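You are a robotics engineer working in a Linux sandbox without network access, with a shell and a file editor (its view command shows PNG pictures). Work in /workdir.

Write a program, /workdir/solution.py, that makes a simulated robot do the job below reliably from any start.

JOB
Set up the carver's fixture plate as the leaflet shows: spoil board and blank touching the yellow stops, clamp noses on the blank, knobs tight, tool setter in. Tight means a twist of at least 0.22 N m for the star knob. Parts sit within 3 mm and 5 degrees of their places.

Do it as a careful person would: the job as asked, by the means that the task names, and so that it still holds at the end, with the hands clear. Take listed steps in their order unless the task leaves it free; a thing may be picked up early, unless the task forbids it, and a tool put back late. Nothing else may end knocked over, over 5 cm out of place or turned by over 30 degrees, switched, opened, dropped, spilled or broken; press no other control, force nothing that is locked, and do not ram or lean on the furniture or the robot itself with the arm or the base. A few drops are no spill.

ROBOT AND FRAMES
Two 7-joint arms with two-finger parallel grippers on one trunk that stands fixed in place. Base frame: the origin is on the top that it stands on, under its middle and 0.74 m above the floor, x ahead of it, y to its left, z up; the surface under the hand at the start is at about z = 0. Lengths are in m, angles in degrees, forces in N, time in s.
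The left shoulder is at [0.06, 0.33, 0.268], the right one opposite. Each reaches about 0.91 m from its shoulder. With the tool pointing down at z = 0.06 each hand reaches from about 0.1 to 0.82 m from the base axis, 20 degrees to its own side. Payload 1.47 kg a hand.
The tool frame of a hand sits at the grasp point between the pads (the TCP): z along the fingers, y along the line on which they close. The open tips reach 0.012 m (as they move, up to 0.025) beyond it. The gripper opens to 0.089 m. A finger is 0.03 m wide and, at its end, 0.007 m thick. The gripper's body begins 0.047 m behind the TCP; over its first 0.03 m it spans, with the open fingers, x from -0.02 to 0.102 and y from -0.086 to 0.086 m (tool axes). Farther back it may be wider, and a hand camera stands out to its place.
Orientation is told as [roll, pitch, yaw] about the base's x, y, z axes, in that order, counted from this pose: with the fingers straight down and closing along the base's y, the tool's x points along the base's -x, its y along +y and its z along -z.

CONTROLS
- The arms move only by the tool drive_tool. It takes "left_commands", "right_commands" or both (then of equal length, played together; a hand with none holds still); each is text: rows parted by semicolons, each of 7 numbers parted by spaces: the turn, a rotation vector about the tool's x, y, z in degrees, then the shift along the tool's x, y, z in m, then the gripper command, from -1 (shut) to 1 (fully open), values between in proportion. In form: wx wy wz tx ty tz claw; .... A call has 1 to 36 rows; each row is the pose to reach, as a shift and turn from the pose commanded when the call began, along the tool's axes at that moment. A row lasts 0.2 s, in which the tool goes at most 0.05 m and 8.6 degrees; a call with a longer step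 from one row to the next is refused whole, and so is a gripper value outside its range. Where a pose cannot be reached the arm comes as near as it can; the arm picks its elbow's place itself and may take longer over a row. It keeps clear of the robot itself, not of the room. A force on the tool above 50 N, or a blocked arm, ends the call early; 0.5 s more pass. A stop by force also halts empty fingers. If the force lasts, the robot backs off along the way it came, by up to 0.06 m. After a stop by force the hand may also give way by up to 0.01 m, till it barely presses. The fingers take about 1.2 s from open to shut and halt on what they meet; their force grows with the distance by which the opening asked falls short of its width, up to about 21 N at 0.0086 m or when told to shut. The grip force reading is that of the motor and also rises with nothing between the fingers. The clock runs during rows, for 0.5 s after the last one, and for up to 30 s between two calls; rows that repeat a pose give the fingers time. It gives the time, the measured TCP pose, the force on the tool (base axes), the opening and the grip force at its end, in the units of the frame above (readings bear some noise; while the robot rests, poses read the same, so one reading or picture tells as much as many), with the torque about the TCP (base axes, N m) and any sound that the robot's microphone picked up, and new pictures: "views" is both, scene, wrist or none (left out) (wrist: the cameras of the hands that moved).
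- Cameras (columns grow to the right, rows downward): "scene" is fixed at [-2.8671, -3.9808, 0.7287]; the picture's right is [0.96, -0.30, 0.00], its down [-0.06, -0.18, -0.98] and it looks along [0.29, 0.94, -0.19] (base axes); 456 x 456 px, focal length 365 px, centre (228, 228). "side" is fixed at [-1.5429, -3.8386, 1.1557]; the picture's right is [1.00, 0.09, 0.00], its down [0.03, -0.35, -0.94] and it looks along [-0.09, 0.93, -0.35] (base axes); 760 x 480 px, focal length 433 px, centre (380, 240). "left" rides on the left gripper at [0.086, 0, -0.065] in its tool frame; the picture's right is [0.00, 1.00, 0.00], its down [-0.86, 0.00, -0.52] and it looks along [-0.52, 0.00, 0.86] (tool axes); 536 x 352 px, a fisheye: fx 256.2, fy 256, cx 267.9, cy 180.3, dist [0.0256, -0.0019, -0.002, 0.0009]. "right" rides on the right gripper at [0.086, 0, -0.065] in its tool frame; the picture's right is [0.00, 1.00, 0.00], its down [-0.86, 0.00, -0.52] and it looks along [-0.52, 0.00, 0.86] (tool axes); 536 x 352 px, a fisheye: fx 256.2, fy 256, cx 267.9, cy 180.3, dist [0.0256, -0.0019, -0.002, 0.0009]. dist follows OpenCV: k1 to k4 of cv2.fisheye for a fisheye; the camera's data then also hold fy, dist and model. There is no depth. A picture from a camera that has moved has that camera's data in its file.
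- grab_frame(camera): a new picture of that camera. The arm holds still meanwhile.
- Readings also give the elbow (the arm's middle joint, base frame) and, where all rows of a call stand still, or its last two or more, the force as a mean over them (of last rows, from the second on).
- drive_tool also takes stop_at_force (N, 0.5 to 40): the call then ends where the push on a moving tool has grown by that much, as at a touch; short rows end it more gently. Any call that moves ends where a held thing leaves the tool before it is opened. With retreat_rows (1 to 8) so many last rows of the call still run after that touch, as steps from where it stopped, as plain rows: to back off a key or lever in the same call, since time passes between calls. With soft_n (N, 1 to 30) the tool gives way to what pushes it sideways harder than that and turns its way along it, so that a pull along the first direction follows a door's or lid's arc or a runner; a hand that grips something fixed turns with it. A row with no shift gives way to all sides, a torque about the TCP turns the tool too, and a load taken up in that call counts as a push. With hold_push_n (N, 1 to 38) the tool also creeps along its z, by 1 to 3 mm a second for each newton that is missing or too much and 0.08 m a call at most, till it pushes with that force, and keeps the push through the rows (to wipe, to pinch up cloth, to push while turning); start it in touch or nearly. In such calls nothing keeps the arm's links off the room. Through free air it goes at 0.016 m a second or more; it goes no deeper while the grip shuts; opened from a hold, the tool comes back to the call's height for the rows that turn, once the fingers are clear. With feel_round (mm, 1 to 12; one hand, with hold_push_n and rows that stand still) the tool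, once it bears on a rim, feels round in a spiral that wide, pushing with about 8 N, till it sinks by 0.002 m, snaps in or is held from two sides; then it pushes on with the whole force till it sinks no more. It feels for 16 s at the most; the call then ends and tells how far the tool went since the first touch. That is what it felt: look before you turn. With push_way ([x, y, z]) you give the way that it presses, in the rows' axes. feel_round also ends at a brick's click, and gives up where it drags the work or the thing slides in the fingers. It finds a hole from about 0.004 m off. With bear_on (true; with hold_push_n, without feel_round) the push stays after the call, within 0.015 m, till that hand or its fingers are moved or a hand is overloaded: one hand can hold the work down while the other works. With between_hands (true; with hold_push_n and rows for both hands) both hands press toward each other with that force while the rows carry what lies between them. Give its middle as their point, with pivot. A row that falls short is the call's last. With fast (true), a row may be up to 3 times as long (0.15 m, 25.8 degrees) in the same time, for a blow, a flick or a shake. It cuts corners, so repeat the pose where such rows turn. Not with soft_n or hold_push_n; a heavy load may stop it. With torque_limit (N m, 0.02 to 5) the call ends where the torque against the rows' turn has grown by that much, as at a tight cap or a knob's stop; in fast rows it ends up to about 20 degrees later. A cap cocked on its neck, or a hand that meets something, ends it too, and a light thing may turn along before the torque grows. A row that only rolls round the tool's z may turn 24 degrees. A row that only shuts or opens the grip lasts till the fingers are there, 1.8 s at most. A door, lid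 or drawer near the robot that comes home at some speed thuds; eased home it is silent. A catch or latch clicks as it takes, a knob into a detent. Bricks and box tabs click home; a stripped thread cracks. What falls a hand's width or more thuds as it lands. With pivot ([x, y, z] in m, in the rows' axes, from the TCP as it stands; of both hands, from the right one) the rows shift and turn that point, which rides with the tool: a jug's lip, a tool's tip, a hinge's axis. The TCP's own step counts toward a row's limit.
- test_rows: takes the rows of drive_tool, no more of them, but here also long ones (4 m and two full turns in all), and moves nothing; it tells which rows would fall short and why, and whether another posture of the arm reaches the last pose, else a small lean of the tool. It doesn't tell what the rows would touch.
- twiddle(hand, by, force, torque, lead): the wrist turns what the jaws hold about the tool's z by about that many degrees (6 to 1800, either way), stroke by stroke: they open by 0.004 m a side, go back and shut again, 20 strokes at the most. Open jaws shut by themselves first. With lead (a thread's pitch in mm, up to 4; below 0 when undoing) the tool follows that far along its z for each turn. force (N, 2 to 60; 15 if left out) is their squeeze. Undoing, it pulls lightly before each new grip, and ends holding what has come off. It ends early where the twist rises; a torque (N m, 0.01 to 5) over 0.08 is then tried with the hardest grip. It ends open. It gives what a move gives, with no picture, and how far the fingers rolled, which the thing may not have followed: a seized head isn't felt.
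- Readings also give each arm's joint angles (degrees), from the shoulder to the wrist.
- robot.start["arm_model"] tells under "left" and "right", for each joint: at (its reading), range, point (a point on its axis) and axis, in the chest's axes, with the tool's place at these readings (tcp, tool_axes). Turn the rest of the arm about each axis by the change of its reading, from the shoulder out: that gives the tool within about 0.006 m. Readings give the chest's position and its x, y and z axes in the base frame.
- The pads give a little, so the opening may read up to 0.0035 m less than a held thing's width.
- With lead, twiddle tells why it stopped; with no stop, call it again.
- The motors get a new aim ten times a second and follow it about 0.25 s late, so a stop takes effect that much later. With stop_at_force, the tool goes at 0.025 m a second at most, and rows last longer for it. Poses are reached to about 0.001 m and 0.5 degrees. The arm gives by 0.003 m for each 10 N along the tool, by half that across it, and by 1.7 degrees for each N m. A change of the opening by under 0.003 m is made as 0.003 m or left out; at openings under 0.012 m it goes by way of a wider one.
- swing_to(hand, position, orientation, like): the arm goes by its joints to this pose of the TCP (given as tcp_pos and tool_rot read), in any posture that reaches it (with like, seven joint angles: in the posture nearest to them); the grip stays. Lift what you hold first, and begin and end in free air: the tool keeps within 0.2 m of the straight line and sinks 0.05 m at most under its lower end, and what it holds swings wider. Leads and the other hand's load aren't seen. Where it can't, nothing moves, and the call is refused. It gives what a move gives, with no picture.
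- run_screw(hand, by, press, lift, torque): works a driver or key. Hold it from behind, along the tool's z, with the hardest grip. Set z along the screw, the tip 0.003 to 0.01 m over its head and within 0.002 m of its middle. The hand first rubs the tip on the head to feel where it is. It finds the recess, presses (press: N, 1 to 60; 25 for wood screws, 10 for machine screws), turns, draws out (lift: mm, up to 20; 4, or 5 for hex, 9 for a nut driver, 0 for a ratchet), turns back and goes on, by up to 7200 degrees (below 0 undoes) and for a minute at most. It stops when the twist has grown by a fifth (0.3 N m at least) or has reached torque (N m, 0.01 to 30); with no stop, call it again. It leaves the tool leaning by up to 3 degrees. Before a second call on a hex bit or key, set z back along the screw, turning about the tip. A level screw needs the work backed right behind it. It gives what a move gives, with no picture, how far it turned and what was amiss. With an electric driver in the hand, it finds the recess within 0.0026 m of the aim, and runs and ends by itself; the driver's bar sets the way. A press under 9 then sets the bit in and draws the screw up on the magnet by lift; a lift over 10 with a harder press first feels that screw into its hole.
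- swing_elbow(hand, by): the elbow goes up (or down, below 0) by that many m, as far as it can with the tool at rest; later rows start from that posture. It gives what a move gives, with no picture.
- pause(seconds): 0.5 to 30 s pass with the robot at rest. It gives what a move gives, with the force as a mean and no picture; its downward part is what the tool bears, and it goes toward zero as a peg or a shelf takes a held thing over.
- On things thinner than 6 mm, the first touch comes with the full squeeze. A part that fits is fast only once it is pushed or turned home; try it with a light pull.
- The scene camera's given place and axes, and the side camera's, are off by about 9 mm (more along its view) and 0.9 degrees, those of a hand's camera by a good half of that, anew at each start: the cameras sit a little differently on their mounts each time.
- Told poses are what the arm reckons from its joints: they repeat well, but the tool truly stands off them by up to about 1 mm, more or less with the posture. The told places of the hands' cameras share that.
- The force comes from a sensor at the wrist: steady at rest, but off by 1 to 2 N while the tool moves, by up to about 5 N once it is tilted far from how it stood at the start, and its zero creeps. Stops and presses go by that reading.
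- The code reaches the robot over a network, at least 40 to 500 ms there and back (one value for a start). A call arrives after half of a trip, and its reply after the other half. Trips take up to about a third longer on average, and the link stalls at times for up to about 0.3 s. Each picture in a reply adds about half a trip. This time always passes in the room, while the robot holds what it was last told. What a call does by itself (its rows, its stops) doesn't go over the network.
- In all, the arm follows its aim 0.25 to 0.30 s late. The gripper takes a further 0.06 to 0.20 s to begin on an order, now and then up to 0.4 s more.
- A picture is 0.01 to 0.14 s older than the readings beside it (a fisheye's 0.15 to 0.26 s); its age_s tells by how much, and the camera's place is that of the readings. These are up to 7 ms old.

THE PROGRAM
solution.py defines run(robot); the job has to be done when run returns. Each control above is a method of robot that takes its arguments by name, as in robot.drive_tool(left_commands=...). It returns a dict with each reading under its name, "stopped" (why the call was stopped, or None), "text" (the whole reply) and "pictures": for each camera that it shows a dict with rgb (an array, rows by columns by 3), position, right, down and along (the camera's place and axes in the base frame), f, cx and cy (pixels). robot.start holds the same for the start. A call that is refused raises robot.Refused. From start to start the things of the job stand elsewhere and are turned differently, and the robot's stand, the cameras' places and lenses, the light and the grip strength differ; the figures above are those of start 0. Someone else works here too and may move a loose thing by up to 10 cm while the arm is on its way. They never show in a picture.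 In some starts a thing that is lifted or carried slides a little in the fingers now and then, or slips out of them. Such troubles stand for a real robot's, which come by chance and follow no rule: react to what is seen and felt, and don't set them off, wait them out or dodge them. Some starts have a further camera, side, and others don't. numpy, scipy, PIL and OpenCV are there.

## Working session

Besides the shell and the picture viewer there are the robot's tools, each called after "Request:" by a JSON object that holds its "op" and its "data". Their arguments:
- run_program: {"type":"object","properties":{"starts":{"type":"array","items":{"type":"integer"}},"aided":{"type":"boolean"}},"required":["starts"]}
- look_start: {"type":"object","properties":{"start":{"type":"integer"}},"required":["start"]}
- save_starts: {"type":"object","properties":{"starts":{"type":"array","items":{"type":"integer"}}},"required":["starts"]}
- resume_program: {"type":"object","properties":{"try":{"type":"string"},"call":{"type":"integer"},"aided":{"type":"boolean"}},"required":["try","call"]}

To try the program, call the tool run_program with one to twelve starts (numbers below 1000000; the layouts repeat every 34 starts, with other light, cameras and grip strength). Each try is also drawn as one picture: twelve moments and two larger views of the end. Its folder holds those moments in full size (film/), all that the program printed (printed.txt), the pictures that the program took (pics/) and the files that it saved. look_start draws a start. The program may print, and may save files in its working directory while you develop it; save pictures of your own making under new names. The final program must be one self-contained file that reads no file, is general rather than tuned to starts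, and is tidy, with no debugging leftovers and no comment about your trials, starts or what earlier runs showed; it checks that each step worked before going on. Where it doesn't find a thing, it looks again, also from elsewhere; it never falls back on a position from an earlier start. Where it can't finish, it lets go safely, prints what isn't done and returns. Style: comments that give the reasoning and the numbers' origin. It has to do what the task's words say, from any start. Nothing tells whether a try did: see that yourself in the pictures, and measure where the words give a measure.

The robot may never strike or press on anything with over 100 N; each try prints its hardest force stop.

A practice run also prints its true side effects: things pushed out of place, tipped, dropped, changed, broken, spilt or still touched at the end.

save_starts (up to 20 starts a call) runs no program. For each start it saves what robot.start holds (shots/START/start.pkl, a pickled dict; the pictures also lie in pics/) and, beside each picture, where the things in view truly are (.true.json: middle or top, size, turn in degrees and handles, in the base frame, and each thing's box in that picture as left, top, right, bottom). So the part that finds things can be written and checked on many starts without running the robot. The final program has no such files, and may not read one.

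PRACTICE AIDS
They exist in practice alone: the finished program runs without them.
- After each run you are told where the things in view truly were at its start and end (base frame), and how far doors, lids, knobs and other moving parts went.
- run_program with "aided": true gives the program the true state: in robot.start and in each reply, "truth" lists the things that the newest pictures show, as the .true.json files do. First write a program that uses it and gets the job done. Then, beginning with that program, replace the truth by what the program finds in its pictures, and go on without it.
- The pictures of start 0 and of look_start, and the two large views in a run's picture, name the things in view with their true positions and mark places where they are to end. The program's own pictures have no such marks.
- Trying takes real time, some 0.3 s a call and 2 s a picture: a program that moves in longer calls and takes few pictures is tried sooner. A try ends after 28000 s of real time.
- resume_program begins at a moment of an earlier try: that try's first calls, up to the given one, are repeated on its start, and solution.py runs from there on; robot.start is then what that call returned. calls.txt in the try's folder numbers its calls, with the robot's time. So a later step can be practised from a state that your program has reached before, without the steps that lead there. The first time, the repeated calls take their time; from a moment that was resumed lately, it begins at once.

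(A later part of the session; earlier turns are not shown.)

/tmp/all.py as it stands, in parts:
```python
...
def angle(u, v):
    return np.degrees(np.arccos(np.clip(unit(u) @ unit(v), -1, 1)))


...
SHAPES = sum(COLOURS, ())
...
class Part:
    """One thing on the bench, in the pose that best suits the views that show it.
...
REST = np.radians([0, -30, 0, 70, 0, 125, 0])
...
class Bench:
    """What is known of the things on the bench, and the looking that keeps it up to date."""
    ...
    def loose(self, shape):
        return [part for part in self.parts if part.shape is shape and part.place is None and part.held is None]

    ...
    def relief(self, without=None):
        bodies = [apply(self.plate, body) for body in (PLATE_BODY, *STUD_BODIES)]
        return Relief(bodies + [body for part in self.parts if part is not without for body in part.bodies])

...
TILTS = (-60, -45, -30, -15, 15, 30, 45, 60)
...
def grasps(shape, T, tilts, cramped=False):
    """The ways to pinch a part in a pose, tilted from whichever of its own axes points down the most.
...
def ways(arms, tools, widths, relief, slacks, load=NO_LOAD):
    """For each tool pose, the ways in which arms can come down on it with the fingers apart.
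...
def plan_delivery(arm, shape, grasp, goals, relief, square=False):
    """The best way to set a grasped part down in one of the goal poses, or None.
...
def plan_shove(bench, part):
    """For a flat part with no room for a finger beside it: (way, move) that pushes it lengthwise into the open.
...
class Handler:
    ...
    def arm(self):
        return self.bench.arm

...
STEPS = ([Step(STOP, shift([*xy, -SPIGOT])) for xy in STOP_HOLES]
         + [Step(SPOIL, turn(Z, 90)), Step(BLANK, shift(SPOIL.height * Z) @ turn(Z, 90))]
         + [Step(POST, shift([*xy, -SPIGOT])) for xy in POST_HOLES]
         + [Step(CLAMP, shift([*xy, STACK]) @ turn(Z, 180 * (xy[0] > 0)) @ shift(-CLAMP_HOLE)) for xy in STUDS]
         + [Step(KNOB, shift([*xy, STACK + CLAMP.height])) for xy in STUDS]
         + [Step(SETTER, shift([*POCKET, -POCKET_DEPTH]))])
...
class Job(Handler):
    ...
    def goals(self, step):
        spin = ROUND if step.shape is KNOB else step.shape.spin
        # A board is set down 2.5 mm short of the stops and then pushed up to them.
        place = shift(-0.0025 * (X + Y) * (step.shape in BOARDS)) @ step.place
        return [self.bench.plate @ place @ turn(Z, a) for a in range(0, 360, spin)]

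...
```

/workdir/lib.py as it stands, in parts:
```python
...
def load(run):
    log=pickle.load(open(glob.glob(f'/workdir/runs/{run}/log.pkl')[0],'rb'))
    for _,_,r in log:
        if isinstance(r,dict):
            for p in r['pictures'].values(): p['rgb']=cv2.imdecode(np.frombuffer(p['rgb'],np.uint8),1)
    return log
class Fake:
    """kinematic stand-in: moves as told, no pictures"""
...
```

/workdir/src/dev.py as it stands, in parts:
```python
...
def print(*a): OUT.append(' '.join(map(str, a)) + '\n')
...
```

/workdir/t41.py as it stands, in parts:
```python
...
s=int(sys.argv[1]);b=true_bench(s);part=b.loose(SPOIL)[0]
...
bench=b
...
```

```bash
cd /workdir && cat lib.py | head -60; cat t42.py; cat fin.py; ls runs | tail -20
```

```text
import glob,pickle,time,sys
exec(compile('\n'.join(open(f).read() for f in sorted(glob.glob('/workdir/src/[a-z]_*.py'))),'/tmp/all.py','exec'))
open('/tmp/all.py','w').write('\n'.join(open(f).read() for f in sorted(glob.glob('/workdir/src/[a-z]_*.py'))))
np.set_printoptions(precision=4,suppress=True,linewidth=170)
def load(run):
    log=pickle.load(open(glob.glob(f'/workdir/runs/{run}/log.pkl')[0],'rb'))
    for _,_,r in log:
        if isinstance(r,dict):
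            for p in r['pictures'].values(): p['rgb']=cv2.imdecode(np.frombuffer(p['rgb'],np.uint8),1)
    return log
class Fake:
    """kinematic stand-in: moves as told, no pictures"""
    class Refused(Exception):pass
    def __init__(s,start): s.start=start
NAMES={'yellow stop':STOP,'red heel post':POST,'blue strap clamp':CLAMP,'spoil board':SPOIL,'thick carving blank':BLANK,'green tool setter':SETTER,'star knob':KNOB,'drilled post block':BLOCK}
def bench_of(log):
    """Bench calibrated from a log's first pictures; returns it and the index after calibration"""
    b=Bench(Fake(log[0][2]));b.overviews=[a.view() for a in b.arms];b.plate=find_plate(b.overviews)
    pics=[(i,next(iter(r['pictures']))) for i,(n,kw,r) in enumerate(log) if i and isinstance(r,dict) and r['pictures']]
    while b.plate is None:
        b.overviews.append(view_at(b,log,pics.pop(0)[0]));b.plate=find_plate(b.overviews[-1:])
    b.measure_room();b.rms=[]
    for k in range(2):
        vs=[view_at(b,log,pics.pop(0)[0]) for _ in range(4)];a=b.arm
        a.mount,a.plate,e=calibrate(vs,b.plate);b.set_plate(a.plate);b.rms.append(e)
        for v in b.overviews+vs:
            if v.side==a.side:v.set_mount(a.mount)
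        b.overviews+=vs
    b.measure_room()
    return b,[i for i,_ in pics]
def view_at(b,log,i):
    r=log[i][2];a=[a for a in b.arms if a.side in r['pictures']][0]
    for x in b.arms:x.read(r)
    b.arm=a;a.picture=a.view
    if a.plate is not None:b.set_plate(a.plate)
    return b.look()
def truth_of(log,upto=None):
    T={}
    for _,_,r in log[:upto]:
        if isinstance(r,dict):
            for t in r.get('truth',[]):T[t['name'],tuple(t['centre'])]=t
    return list(T.values())
def draw(v,parts,sc=2,dim=True):
    im=v.rgb[...,::-1].copy()
    if dim: im[~v.clear]=im[~v.clear]//2
    im=cv2.resize(im,None,fx=sc,fy=sc,interpolation=cv2.INTER_CUBIC)
    for p in parts:
        _,uv,_=v.outline(p.shape,p.T)
        for u in uv[::2]:cv2.circle(im,tuple(np.round((u+.5)*sc-.5).astype(int)),0,(255,0,255),-1)
    return np.ascontiguousarray(im[::-1,::-1])
def sheet(path,ims,cols):
    h=max(i.shape[0] for i in ims);w=max(i.shape[1] for i in ims)
    ims=[np.pad(i,((0,h-i.shape[0]),(0,w-i.shape[1]),(0,0))) for i in ims]
    while len(ims)%cols: ims.append(ims[0]*0)
    cv2.imwrite(path,np.vstack([np.hstack(ims[i:i+cols]) for i in range(0,len(ims),cols)]))
def compare(p,T):
    c=[t for t in T if NAMES.get(t['name']) is p.shape]
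    if not c:return f'{p.shape.name:14s} {p.middle} no truth'
    t=min(c,key=lambda t:norm(p.middle-t['centre']))
    per={CLAMP:360,KNOB:60,SPOIL:180,BLANK:180,BLOCK:180}.get(p.shape)
# features of swings: ok / off / refused
from lib import *
from t29 import pairs
rows=[]
for f in sorted(glob.glob('/workdir/runs/01[3-9]*/log.pkl')+glob.glob('/workdir/runs/0[2-9]*/log.pkl')):
    run=f.split('/')[-2];log=pickle.load(open(f,'rb'));st=log[0][2]
    for p in st['pictures'].values(): p['rgb']=cv2.imdecode(np.frombuffer(p['rgb'],np.uint8),1)
    b=Bench(Fake(st));last=st;seen=set()
    for i,(n,kw,r) in enumerate(log):
      if n=='swing_to':
          a=[x for x in b.arms if x.side==kw['hand']][0];q1=np.radians(kw['like']);q0=np.radians(last[a.side+'_joint angles']);key=str(np.round(np.r_[q0,q1],1))
          if key not in seen:
              seen.add(key);ok=isinstance(r,dict)
              if ok and r['stopped']:last=r;continue
              qs=np.linspace(q0,q1,15);tools=a.chain.forward(qs)[0];path=tools[:,:3,3]
              oq=np.radians(last[a.other.side+'_joint angles']);op=last[a.side+'_opening']
              P=[pairs(a,q,oq,op) for q in qs[::2]]
              miss=abs(np.array(r[a.side+'_joint angles'])-kw['like']) if ok else None
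              rows.append(dict(run=run,i=i,side=a.side,miss=miss,q0=q0,q1=q1,got=np.radians(r[a.side+'_joint angles']) if ok else None,hold=last[a.side+'_gripper_force']>10,dq=np.degrees(abs(q1-q0)).max(),
                 stray=norm(path-np.linspace(path[0],path[-1],15),axis=1).max(),sink=path[[0,-1],2].min()-path[:,2].min(),
                 dev=max(np.degrees(norm(rotation_between(T,blend(tools[0],tools[-1],k/14)))) for k,T in enumerate(tools)),
                 tilt=[angle(T[:3,2],-Z) for T in tools],air={k:min(p[k][0] for p in P) for k in P[0]},end={k:P[-1][k][0] for k in P[0]},pos=path[-1]))
      if isinstance(r,dict) and 'time_s' in r and 'left_opening' in r:last=r
pickle.dump(rows,open('/tmp/sw.pkl','wb'))
# last known truth of fitted parts relative to nominal: python3 fin.py runs...
import sys,glob,pickle,numpy as np
NOM={'yellow stop':[(0,.0982),(.0362,.05),(.0362,-.05)],'red heel post':[(.088,0),(-.088,.048),(-.088,-.048)],'blue strap clamp':[(.059,0),(-.059,.048),(-.059,-.048)],'star knob':[(.05,0),(-.05,.048),(-.05,-.048)],'spoil board':[(0,0)],'thick carving blank':[(0,0)],'green tool setter':[(.07,-.108)]}
for pat in sys.argv[1:]:
  for f in sorted(glob.glob(f'/workdir/runs/{pat}/log.pkl')):
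    log=pickle.load(open(f,'rb'));P=pickle.load(open(f.replace('log.pkl','bench.pkl'),'rb'))['plate'][:2,3];last={}
    for i,(n,kw,r) in enumerate(log):
        for t in (r.get('truth',[]) if isinstance(r,dict) else []):
            for k,xy in enumerate(NOM.get(t['name'],[])):
                if np.hypot(*(np.array(t['centre'][:2])-P-xy))<.012 and t['centre'][2]<.08:last[t['name'],k]=t
    K=[last[k]['centre'][:2]-np.array(NOM[k[0]][k[1]]) for k in last if 'knob' in k[0] or 'setter' in k[0] or 'post' in k[0]]
    if not K:continue
    P=np.mean(K,0);out=f.split('/')[-2].ljust(12)
    for (nm,k),t in sorted(last.items(),key=lambda x:(list(NOM).index(x[0][0]),x[0][1])):
        d=(np.array(t['centre'][:2])-P-NOM[nm][k])*1000
        if nm[0] in 'yr':out+=f" {nm[0]}{t['tilt']}"
        elif 'bo' in nm or 'blank' in nm or 'clamp' in nm:out+=f" {nm.split()[-1][:3]}({d[0]:.1f},{d[1]:.1f},{abs(t['yaw'])-90:.0f}{'' if not t['tilt'] else ' t%d'%t['tilt']})"
        else:out+=f" {nm.split()[-1][0]}{t['centre'][2]*1000:.0f}{'' if not t['tilt'] else 't%d'%t['tilt']}"
    print(out)
012_start4
013_start13
013_start4
013_start5
013_start7
014_start1
014_start13
014_start3
014_start5
014_start6
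014_start7
014_start8
014_start9
015_start7
016_start0
016_start13
016_start24
016_start27
016_start3
016_start9
```

```bash
cd /workdir && export OMP_NUM_THREADS=1 && python3 t42.py && cat > t44.py <<'E'
import pickle,numpy as np
np.set_printoptions(precision=0,suppress=True,linewidth=170)
R=[r for r in pickle.load(open('/tmp/sw.pkl','rb')) if r['run'][:3]=='016']
m=np.array([r['miss'].max() for r in R if r['miss'] is not None])
print(len(R),len(m),[(t,(m>t).sum()) for t in (1,2,3,4,6,10,15,25,45)])
for r in R:
    if r['miss'] is not None and r['miss'].max()>6: print(r['run'],r['i'],r['side'],np.degrees(r['q1']),np.degrees(r['got']-r['q1']),'tilt %.0f'%r['tilt'][-1])
print('refused')
for r in R:
    if r['miss'] is None: print(r['run'],r['i'],r['side'],np.degrees(r['q0']),np.degrees(r['q1']),r['hold'],'stray %.2f sink %.3f'%(r['stray'],r['sink']),{k:round(v,3) for k,v in r['air'].items() if v<.04})
E
python3 t44.py | cut -c1-230
```

```text
814 806 [(1, np.int64(472)), (2, np.int64(296)), (3, np.int64(166)), (4, np.int64(99)), (6, np.int64(46)), (10, np.int64(16)), (15, np.int64(7)), (25, np.int64(3)), (45, np.int64(1))]
016_start0 21 left [  2.   3.   1. 115.  -0.  62.  63.] [ 8. -0. -8.  0.  0. -0. -0.] tilt 0
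016_start0 88 left [ 25.   4.   1. 106.   0.  70. -16.] [ 7. -0. -7.  0.  1. -0. -0.] tilt 0
016_start0 291 left [ 70.  -2.  -6. 133.  -0.  49.  35.] [-12.  -0.  12.   0.   0.  -0.   0.] tilt 0
016_start0 332 left [ 75.  -5.   3. 107.   0.  78. -41.] [-8. -0.  8.  0.  1.  0. -1.] tilt 0
016_start0 419 right [-20.   0.   2. 134.  -0.  46. 115.] [ 20.   0. -20.  -0.  -0.  -0.  -0.] tilt 0
016_start0 421 right [-19.   0.   2. 134.  -0.  46. 115.] [ 19.   0. -19.  -0.  -0.  -0.   0.] tilt 0
016_start13 58 right [  53.   -2.   -3.  133.   -0.   49. -100.] [-16.   0.  15.  -0.   1.   0.  -1.] tilt 0
016_start13 60 right [ 45.  -3.   6. 134.  -3.  48. -97.] [-7. -0.  7.  0.  0. -0. -0.] tilt 3
016_start13 75 right [  63.   -3.  -23.  139.   27.   44. -100.] [-8.  0.  7.  0.  1.  0. -0.] tilt 20
016_start13 78 right [ 57.   3.  11. 131.  -1.  46. -89.] [ 11.  -0. -11.   0.   1.  -0.  -1.] tilt 0
016_start13 88 right [ 40.  -4.   1. 135.   0.  49. -79.] [ 10.   0. -10.  -0.  -1.  -0.   1.] tilt 0
016_start13 103 right [ 64.  -3. -25. 137.  -2.  45. 101.] [-7.  0.  7. -0.  1.  0. -1.] tilt 0
016_start13 107 right [   4.   -4.   40.  138.    3.   45. -108.] [ 13.   1. -13.  -0.  -1.  -0.   1.] tilt 0
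016_start13 110 right [ 67.   1.  11. 134.  -1.  44. -89.] [-33.   0.  33.   0.  -1.   0.   1.] tilt 2
016_start13 157 right [ 79.  11.  -6. 121.   1.  47.  72.] [-6. -0.  6.  0. -2. -0.  1.] tilt 0
016_start13 277 left [  5.   3.  -3. 131.   0.  46. -11.] [ 7. -0. -7.  0.  1. -0. -0.] tilt 0
016_start13 285 left [ 66.  -2.  -1. 133.  -0.  49.  34.] [-7. -0.  7.  0.  0. -0. -0.] tilt 0
016_start13 394 left [44.  2.  1. 87.  0. 91. 46.] [-18.   0.  19.   0.  -1.  -0.   1.] tilt 0
016_start13 414 left [ 11.  -2.   0.  46.   0. 136.  11.] [ 11.   0. -10.  -0.  -1.   0.   0.] tilt 0
016_start13 441 right [-29.   2.  -7. 133.   0.  46. -91.] [ 11.   0. -11.   0.   1.  -0.  -0.] tilt 0
016_start13 444 right [-27.   2.  -9. 133.   0.  46. -91.] [ 9.  0. -9. -0.  0. -0. -0.] tilt 0
016_start24 244 left [-14.   1. -13. 133.   0.  46.  29.] [ 7. -0. -7.  0.  0. -0. -0.] tilt 0
016_start24 246 left [-33.   1.   5. 133.  -0.  46.  55.] [ 26.  -0. -26.   0.   1.  -0.  -1.] tilt 0
016_start24 254 left [ 30.  -2.   3. 133.   0.  49.  48.] [-7. -0.  7.  0.  0. -0.  0.] tilt 0
016_start24 452 right [  54.    0.    8.  133.   -1.   46. -117.] [-15.   0.  15.  -0.  -0.   0.   0.] tilt 1
016_start24 511 left [ 37.   6.  -3.  71.   2.  95. -43.] [-7.  0.  8. -0. -1.  0.  1.] tilt 8
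016_start27 27 left [ 19.  -3.   8. 118.   0.  65.  80.] [ 14.  -0. -14.  -0.  -1.   0.   1.] tilt 0
016_start27 188 right [ 10.  -5.   5. 121.   0.  64.  37.] [-8. -0.  8.  0.  1. -0. -1.] tilt 0
016_start27 198 right [ 50.  -6.  -1. 141.  -0.  45. -41.] [-8. -0.  8.  0.  1. -0. -1.] tilt 0
016_start27 234 left [  27.   78. -163.  113.   31.  143.   71.] [ 80. -23.  -4.   7. -16. -31.  65.] tilt 3
016_start27 248 left [-17.  -0.  -4. 136.   0.  44. 117.] [ 8.  0. -8. -0. -0.  0.  0.] tilt 0
016_start27 253 left [  2.   8.   3. 126.  -0.  46. 100.] [ 6. -0. -6. -0.  1.  0. -1.] tilt 0
016_start27 294 right [35. 12.  2. 62. -2. 99. -9.] [-5. -0.  6. -0. -1.  0.  1.] tilt 8
016_start27 703 left [ 82.  -3. -16. 136.  -1.  47. -99.] [-10.   0.  10.  -0.   1.   0.  -1.] tilt 0
016_start3 17 left [ 18.  -4.  33. 133.   3.  50. 135.] [-6. -0.  6.  0.  1. -0. -0.] tilt 0
016_start3 127 right [ 77.  65. -11.  32.  10.  83. -92.] [-2. -0.  7. -0. -6. -0.  2.] tilt 0
016_start3 251 right [ 53.  -5.   3. 141.   0.  45.  55.] [-6. -0.  6.  0.  1. -0. -1.] tilt 0
016_start3 306 left [  62.   -3.    2.  134.    0.   49. -101.] [-15.  -0.  14.   0.   1.  -0.  -1.] tilt 0
016_start3 358 right [ -4.  -3.  -7. 138.  -1.  45. 103.] [-10.  -0.  10.   0.   1.  -0.  -1.] tilt 0
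016_start3 412 right [  77.    1.  -17.  132.    0.   47. -106.] [-10.  -0.  10.   0.  -0.  -0.   0.] tilt 0
016_start3 474 right [ 55.  -6. -25. 140.  -3.  45. 123.] [-6.  0.  6.  0.  1. -0. -1.] tilt 0
016_start9 125 left [ 31.   1.  10. 134.  -0.  46.  41.] [ 7.  0. -7. -0.  0.  0. -1.] tilt 0
016_start9 197 left [ 61.   2.  -9. 132.   1.  46. -39.] [-11.  -0.  11.  -0.  -1.   0.   1.] tilt 0
016_start9 266 left [-30.   6.  -5. 123.  -2.  81.  -4.] [ 9.  0. -9. -0.  1.  0. -1.] tilt 30
016_start9 303 left [ 45.  -4. -11. 138.  -1.  45.  35.] [-6. -0.  6.  0.  1.  0. -1.] tilt 0
016_start9 362 right [ 77.   2. -18. 131.   1.  47.  59.] [-10.   0.  10.  -0.  -1.   0.   0.] tilt 0
refused
016_start27 222 left [ -97.   34. -110.  162.   -5.   82.  140.] [-107.   -8.  -70.  128.  -15.  106.  141.] True stray 0.03 sink 0.000 {'col': np.float64(0.029)}
016_start27 224 left [ -80.   17. -103.  129.   -4.  102.  122.] [-117.  -50.  -30.   95.  -26.  131.  142.] True stray 0.10 sink 0.000 {}
016_start27 227 left [-77.   9. -96. 100.  13. 114.  83.] [-91. -19. -30. 102.  15. 109.  92.] True stray 0.05 sink 0.005 {}
016_start27 228 left [-77.   9. -96. 100.  13. 114.  83.] [-96. -42. -34. 120. -22.  97. 108.] True stray 0.05 sink 0.030 {}
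016_start27 231 left [ -42.   31. -120.  122.   32.   99.   50.] [-129.  -49.  -23.  116.   -4.  122.  120.] True stray 0.08 sink 0.031 {}
016_start27 233 left [ -54.   50. -156.  114.   14.  129.   51.] [-79.   1. -62. 110.  19. 124.  84.] True stray 0.09 sink 0.021 {}
016_start27 477 left [ -1.   1.   0. 108.   1.  71.  89.] [ 108.   20. -121.  141.   10.   48.   69.] True stray 0.08 sink 0.029 {}
016_start27 604 right [  2. -24. -15. 163.  34.  18. 132.] [  99.   14. -108.   92.    8.   91.  107.] True stray 0.09 sink 0.000 {}
```

```bash
cd /workdir && cat t10.py; cat runs/016_start27/dev.txt | cut -c1-200 | grep -v check | head -70
```

```text
from lib import *
Part.certain=True
def dev(*a):pass
import lib;lib.dev=dev
for s in map(int,sys.argv[1:]):
    b=true_bench(s);j=Job.__new__(Job);j.bench=b;j.part=None;b.inspect=lambda p:None;out=[];t0=time.time();j.push=lambda *a:None
    for step in STEPS:
        shape,place=step
        if not b.loose(shape):continue
        for k in range(5):
            try:p,way,g,direct=j.choose(step)
            except Trouble as e:
                p=j.part
                if 'pushed' in str(e):out.append(f'SHOVE{p.middle[:2].round(2)}');continue
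                out.append(f'!!{shape.name}{p.middle[:2].round(2)}l{p.lean:.0f}');direct=True;break
            b.arm=way.arm;tilt=angle(way.tool[:3,2],-Z)
            out.append(f"{p.shape.name.split()[-1][:3]}{way.arm.side[0].upper()}{'' if tilt<2 else round(tilt)}{'' if direct else '>'}{'' if way.cost<2 else f'({way.cost:.1f})'}")
            if direct:break
            R=b.relief(p);w=plan_delivery(way.arm,p.shape,g,lay_bys(b,p,[UPRIGHT]),R) or plan_delivery(way.arm,p.shape,g,lay_bys(b,p,lying(p.shape)),R)
            p.T=w.tool@g.held
        p.place=place;p.T=b.plate@place
    print(s,' '.join(out),f'{time.time()-t0:.0f}s',flush=True)
[40] surveyed; missing {}
[52] grip yellow stop left tilt 0 open 0.016 at [0.586 0.299 0.018] fit [ 0.81 -0.14  0.04] 0.2436 0.2385 0.58916086 q [2, 26, 1, 115, -1, 39, -41]
[57] in hand [-0.88  0.1   0.86] -1.14 0.2442 0.1918 
[57] plate [-0.129 -0.104  0.166]
[60] insert [0. 0. 0.] [ 0.183  0.168 -0.056] [0.3 0.4 1. ]
[81] grip yellow stop right tilt 0 open 0.016 at [0.206 0.262 0.017] fit [0.91 0.28 0.09] 0.2879 0.283 0.6658544 q [75, 39, 2, 92, -1, 48, 34]
[85] in hand [-1.04 -0.12  1.17] -0.2528 0.1181 0.0715 
[85] plate [ 0.029 -0.019  0.051]
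[88] insert [0. 0. 0.] [-0.03 -0.41 11.63] [-0.1 -0.3 -0.1]
[90] insert [1.2 0.  0. ] [ 1.37 -0.31  0.33] [-0.2 -0.2  0.2]
[109] grip yellow stop right tilt 0 open 0.0156 at [0.342 0.163 0.007] fit [-1.4  -0.06  0.12] 0.1687 0.1664 0.9784527 q [62, 34, -2, 105, 1, 41, -26]
[114] in hand [-0.78 -0.08  1.73] 0.631 0.2931 0.1786 
[117] lay by 0.5767 [0.343 0.162 0.008]
[136] grip yellow stop right tilt 60 open 0.0156 at [ 0.56  -0.382  0.008] fit [ 0.574 -0.037  0.047] 0.3838 0.3824 0.9145196 q [-73, 68, 56, 98, 1, 65, -117]
[141] in hand [0.218 0.038 0.073] 3.8 0.2706 0.1409 SLID
yellow stop: there is no room to set it down as it is held.
[144] in hand [-0.341  0.087  0.032] -0.87 0.1245 0.1025 
[147] lay by -1.04 [ 0.419 -0.501  0.123]
[165] grip yellow stop right tilt 60 open 0.0156 at [ 0.56  -0.381  0.008] fit [0.85 0.27 0.05] 0.4069 0.4052 0.93408376 q [-72, 68, 56, 97, 0, 66, -116]
[170] in hand [ 0.239 -0.167 -0.107] 1.53 0.0703 0.0685 
[173] lay by -0.2087 [ 0.56  -0.381  0.008]
[185] grip yellow stop right tilt 0 open 0.0156 at [ 0.541 -0.482  0.018] fit [1.3 0.3 0.1] 0.2359 0.2347 0.672928 q [-17, 22, -1, 121, 1, 37, -4]
[190] in hand [-1.    0.04  1.47] 0.1924 0.1793 0.1152 
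[190] plate [ 0.068  0.052 -0.08 ]
[193] insert [0. 0. 0.] [ 0.416 -0.384  0.695] [-0.1 -0.2  0.9]
spoil board: the left arm finds no free way.
[219] grip spoil board left tilt 60 open 0.0559 at [0.068 0.196 0.005] fit [0.191 0.539 0.105] 0.1138 0.118 0.99793506 q [-140, 31, -62, 161, 1, 60, 149]
spoil board: the left arm finds no free way.
spoil board: the left arm finds no free way.
spoil board: the left arm finds no free way.
[222] REFUSED swing_to it found no way there; nothing moved
[224] REFUSED swing_to it found no way there; nothing moved
[227] REFUSED swing_to it found no way there; nothing moved
spoil board: swing_to was refused: it found no way there; nothing moved.
[228] REFUSED swing_to it found no way there; nothing moved
[230] swing off by 34.7 deg
spoil board: the left arm was stopped on its way: stopped (left hand): the force on the tool passed its limit at 50 N (the readings are from after the stop); the commanded pose is now the measured one
spoil board: the left arm finds no free way.
spoil board: the left arm finds no free way.
spoil board: the left arm finds no free way.
spoil board: the left arm finds no free way.
spoil board: the left arm finds no free way.
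[231] REFUSED swing_to it found no way there; nothing moved
[233] REFUSED swing_to it found no way there; nothing moved
spoil board: swing_to was refused: it found no way there; nothing moved.
[234] swing off by 79.8 deg
[236] in hand [-0.75  0.23  3.28] -5.13 0.4936 0.1214 SLID
spoil board: there is no room to set it down as it is held.
[241] in hand [-1.16 -0.38 -1.67] 1.36 0.055 0.0235 
[244] lay by -3.04 [0.377 0.46  0.108]
[258] grip spoil board left tilt 0 open 0.0559 at [0.525 0.31  0.005] fit [1.28 0.27 0.3 ] 0.0925 0.0919 0.99767375 q [3, 20, 2, 129, -1, 31, 101]
[263] in hand [-1.18  0.25  3.32] -2.37 0.3873 0.1377 SLID
[265] in hand [-0.71 -0.01  0.22] 0.1374 0.1176 0.101 
[265] plate [ 0.132 -0.085  0.165]
[268] board [-0.12  0.03 -1.14]
[277] push [1. 0. 0.] -2.09 8.94
[283] push [0. 1. 0.] -2.33 8.61
[289] push [1. 0. 0.] -1.89 8.94
[303] grip blank right tilt 0 open 0.0559 at [0.29  0.298 0.008] fit [ 1.26 -0.09  0.21] 0.1362 0.3969 0.99307585 q [68, 58, 5, 62, -5, 60, -18]
[307] in hand [0.405 0.129 0.335] -0.2773 0.082 0.0816 
[307] plate [0.324 0.303 0.343]
[310] board [ 0.12 -0.17 -0.81]
[319] push [1. 0. 0.] -1.92 8.95
[325] push [0. 1. 0.] -1.78 8.56
[331] push [1. 0. 0.] -2.12 8.95
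[342] grip red heel post right tilt 0 open 0.0217 at [0.201 0.202 0.02 ] fit [-1.33  0.01 -0.09] 0.0604 0.0593 0.9491504 q [74, 30, 1, 109, -1, 41, 78]
[344] !!! heard thud
[345] swing off by 34.5 deg
red heel post: the right arm was stopped on its way: stopped (right hand): the held thing left the tool; the commanded pose is now the measured one.
[356] grip red heel post right tilt 0 open 0.022 at [0.431 0.104 0.02 ] fit [-0.12   0.041  0.058] 0.1077 0.0995 0.9363531 q [47, 33, 3, 104, -2, 43, -114]
```

```bash
cd /workdir && cat t37.py; sed -n 60,100p lib.py; ls shots/27/pics
```

```text
from lib import *
# detail of planner dry run for one layout
s=int(sys.argv[1]);want=sys.argv[2]
b=true_bench(s);j=Job.__new__(Job);j.bench=b;j.part=None;b.inspect=lambda p:None
print('plate',b.plate[:3,3])
for p in b.parts:print(p.shape.name,p.middle,round(p.lean),round(np.degrees(np.arctan2(p.T[1,0],p.T[0,0]))), 'axis',p.T[:3,2].round(2))
for step in STEPS:
    shape,place=step
    if not b.loose(shape):continue
    if want in shape.name:
      for k in range(4):
        try:p,way,g,direct=j.choose(step)
        except Trouble as e:
            p=b.loose(shape)[0];print('!!',shape.name,p.middle,e)
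            R=b.relief(p)
            for tilts,sh in (((0,),False),(TILTS,False),((0,*TILTS),True)):
                G=list(grasps(p.shape,p.T,tilts,sh));W=ways(b.arms,[g.tool for g in G],[g.width for g in G],R,(0.008,0.005,0.003))
                m=[R.margin(apply(g.tool,hand_skin(g.width,round(g.width+.006,4)))) for g in G]
                print('  grasps',len(G),'roomy',sum(x>0 for x in m),'ways',sum(map(len,W)),'deliv',sum(plan_delivery(w.arm,p.shape,g,j.goals(step),R,shape is KNOB) is not None for g,ws in zip(G,W) for w in ws))
            break
        print(p.shape.name,p.middle,round(p.lean),way.arm.side,'tilt',round(angle(way.tool[:3,2],-Z)),'width',g.width,direct)
        b.arm=way.arm
        if direct:break
        R=b.relief(p);w=plan_delivery(way.arm,p.shape,g,lay_bys(b,p,[UPRIGHT]),R) or plan_delivery(way.arm,p.shape,g,lay_bys(b,p,lying(p.shape)),R)
        p.T=w.tool@g.held
    else:p=b.loose(shape)[0]
    p.place=place;p.T=b.plate@place
    per={CLAMP:360,KNOB:60,SPOIL:180,BLANK:180,BLOCK:180}.get(p.shape)
    dy=((np.degrees(np.arctan2(p.T[1,0],p.T[0,0]))-t['yaw']-90*(p.shape is CLAMP)+per/2)%per-per/2) if per else 0
    return f"{p.shape.name:14s} {p.middle[:2].round(3)} err {np.round((p.middle-t['centre'])*1000,1)} dyaw {dy:.1f} lean {p.lean:.0f}/{t['tilt']} misfit {p.misfit:.2f} range {p.range:.2f} n{len(p.views)}"
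def crop(v,shape,T,size=300,label='',mask=False):
    c=v.project(apply(T,shape.middle));r=max(np.abs(v.project(apply(T,shape.corners))-c).max()*1.25,14);sc=size/2/r
    M=np.array([[-sc,0,size/2+sc*c[0]],[0,-sc,size/2+sc*c[1]]])
    src=v.rgb[...,::-1] if not mask else cv2.cvtColor((v.mask(shape)*255).astype(np.uint8),cv2.COLOR_GRAY2BGR)
    im=cv2.warpAffine(np.ascontiguousarray(src),M,(size,size),flags=cv2.INTER_CUBIC)
    if not mask: im=np.clip(im*(200/max(np.percentile(im,90),60)),0,255).astype(np.uint8)
    _,uv,n=v.outline(shape,T)
    if len(uv):
        o,f=v.edges(shape,uv,n,3)
        for u in uv:cv2.circle(im,tuple(np.round(M@[*u,1]).astype(int)),1,(255,0,255),-1)
        for u in (uv+n*o[:,None])[f]:cv2.circle(im,tuple(np.round(M@[*u,1]).astype(int)),1,(0,255,0),-1)
    cv2.putText(im,label,(2,12),0,.42,(0,0,0),3);cv2.putText(im,label,(2,12),0,.42,(255,255,255),1)
    return im
def dev(*a):print(*a)
def true_bench(s):
    import cam
    d=cam.start(s);b=Bench(Fake(d));T=cam.truth(s)
    b.overviews=[a.view() for a in b.arms];b.plate=find_plate(b.overviews)
    if b.plate is None:b.plate=shift([.3326,{9:.098,19:.1}[s],.018])
    b.plate=shift([.3326 if b.plate[0,3]>.31 else .28,round(b.plate[1,3]*20)/20,.018])
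    b.measure_room();b.room.left=b.plate[1,3]+.6
    for t in T:
        if t['name']=='leaflet':b.room.leaflet=shift([*t['centre'][:2],0])@turn(Z,t['yaw']+90)@shift([-.0965,0,0])
    if not any(t['name']=='drilled post block' for t in T):T.append(dict(name='drilled post block',centre=[b.plate[0,3]+.12,b.plate[1,3]+.273,.01],yaw=90,tilt=0))
    for t in T:
        sh=NAMES.get(t['name'])
        if sh is None:continue
        p=Part.__new__(Part);p.shape=sh;p.held=p.place=None;p.misfit=0;p.views=[];p.handled=False
        p.T=sh.resting(turn(Z,t['yaw']+90*(sh is CLAMP))@turn(Y,t['tilt']),t['centre'],0);b.parts.append(p)
    for a in b.arms:a.q=REST
    return b
000_left.json
000_left.png
000_left.true.json
000_right.json
000_right.png
000_right.true.json
000_scene.json
000_scene.png
000_scene.true.json
000_side.json
000_side.png
000_side.true.json
```

View /workdir/shots/27/pics/000_left.png

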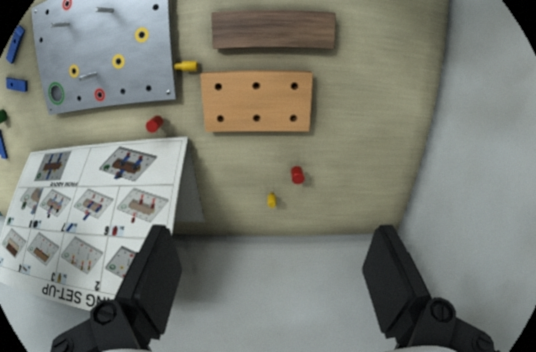

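```bash
cd /workdir && export OMP_NUM_THREADS=1 && cat >> lib.py <<'E'
def saved_bench(run):
    """Bench as surveyed in a run"""
    log=pickle.load(open(f'/workdir/runs/{run}/log.pkl','rb'));st=log[0][2]
    for p in st['pictures'].values(): p['rgb']=cv2.imdecode(np.frombuffer(p['rgb'],np.uint8),1)
    d=pickle.load(open(f'/workdir/runs/{run}/bench.pkl','rb'));b=Bench(Fake(st));b.plate=d['plate'];vars(b.room).update(d['room'])
    for nm,T,m in d['parts']:
        p=Part.__new__(Part);p.shape=[s for s in SHAPES if s.name==nm][0];p.held=p.place=None;p.misfit=m;p.views=[];p.handled=False;p.T=T;b.parts.append(p)
    for a in b.arms:a.q=REST
    return b
E
cat > t45.py <<'E'
from lib import *
b=saved_bench(sys.argv[1]);j=Job.__new__(Job);j.bench=b
step=[s for s in STEPS if sys.argv[2] in s.shape.name][0]
for p in b.loose(step.shape):
    print(p.middle,np.degrees(np.arctan2(p.T[1,0],p.T[0,0])))
    R=b.relief(p)
    for tilts,sh in (((0,),False),(TILTS,False),((0,*TILTS),True)):
        G=list(grasps(p.shape,p.T,tilts,sh));W=ways(b.arms,[g.tool for g in G],[g.width for g in G],R,(0.008,0.005,0.003))
        print('tier',len(tilts),sh)
        for g,ws in zip(G,W):
            for w in ws:
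                d=plan_delivery(w.arm,p.shape,g,j.goals(step),R)
                print('  ',w.arm.side,'tilt %.0f'%angle(g.tool[:3,2],-Z),inv(g.held)[:3,3],'cost %.2f'%w.cost,np.degrees(w.posture).round(),'->',d and '%.2f'%d.cost,d and np.degrees(d.posture).round())
    print('shove',plan_shove(b,p))
E
python3 t45.py 016_start27 spoil
```

```text
[0.0692 0.197  0.0048] 2.1239791677788853
tier 1 False
tier 8 False
   left tilt 60 [-0.0321 -0.      0.0268] cost 2.48 [ -99.   39. -105.  162.   -0.   81.  136.] -> None None
tier 9 True
   left tilt 60 [-0.0315 -0.      0.0261] cost 2.49 [ -99.   39. -105.  162.   -0.   81.  136.] -> None None
   left tilt 30 [-0.0493  0.      0.0283] cost 2.11 [-166.  -72.  -53.  167.  -47.  110.    6.] -> None None
   left tilt 60 [-0.0587 -0.      0.0262] cost 2.05 [-104.   36. -100.  157.    0.   82.  138.] -> None None
   left tilt 30 [-0.0743  0.      0.0284] cost 1.20 [142. -41.   0. 168. -17.  78. -28.] -> 1.44 [ 71.  27.  -5.  96.  -9.  85. -20.]
   left tilt 45 [-0.0791 -0.      0.0282] cost 2.54 [ -87.   39. -121.  161.    3.   79.  135.] -> 2.17 [ 98.  50. -44.  77.   8. 103. 144.]
   left tilt 60 [-0.0837 -0.      0.0262] cost 2.05 [-109.   35.  -95.  153.    1.   84.  139.] -> 2.24 [ 91.  66. -42.  53.   6. 123. 142.]
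   right tilt 60 [-0.0837 -0.      0.0262] cost 1.78 [164.  60. -62.  96.  -6.  70. 110.] -> 2.34 [ 92.  64. -41.  57.   5. 121. 142.]
   left tilt 30 [ 0.0746 -0.      0.0281] cost 1.05 [ 34. -39.  -2. 167.  16.  77.  28.] -> 1.44 [ 71.  27.  -5.  96.  -9.  85. -20.]
   right tilt 30 [ 0.0746 -0.      0.0281] cost 1.18 [68. 27.  3. 99. 29. 68. 54.] -> 1.63 [ 71.  26.  -5.  98. -10.  84. -20.]
shove None
```

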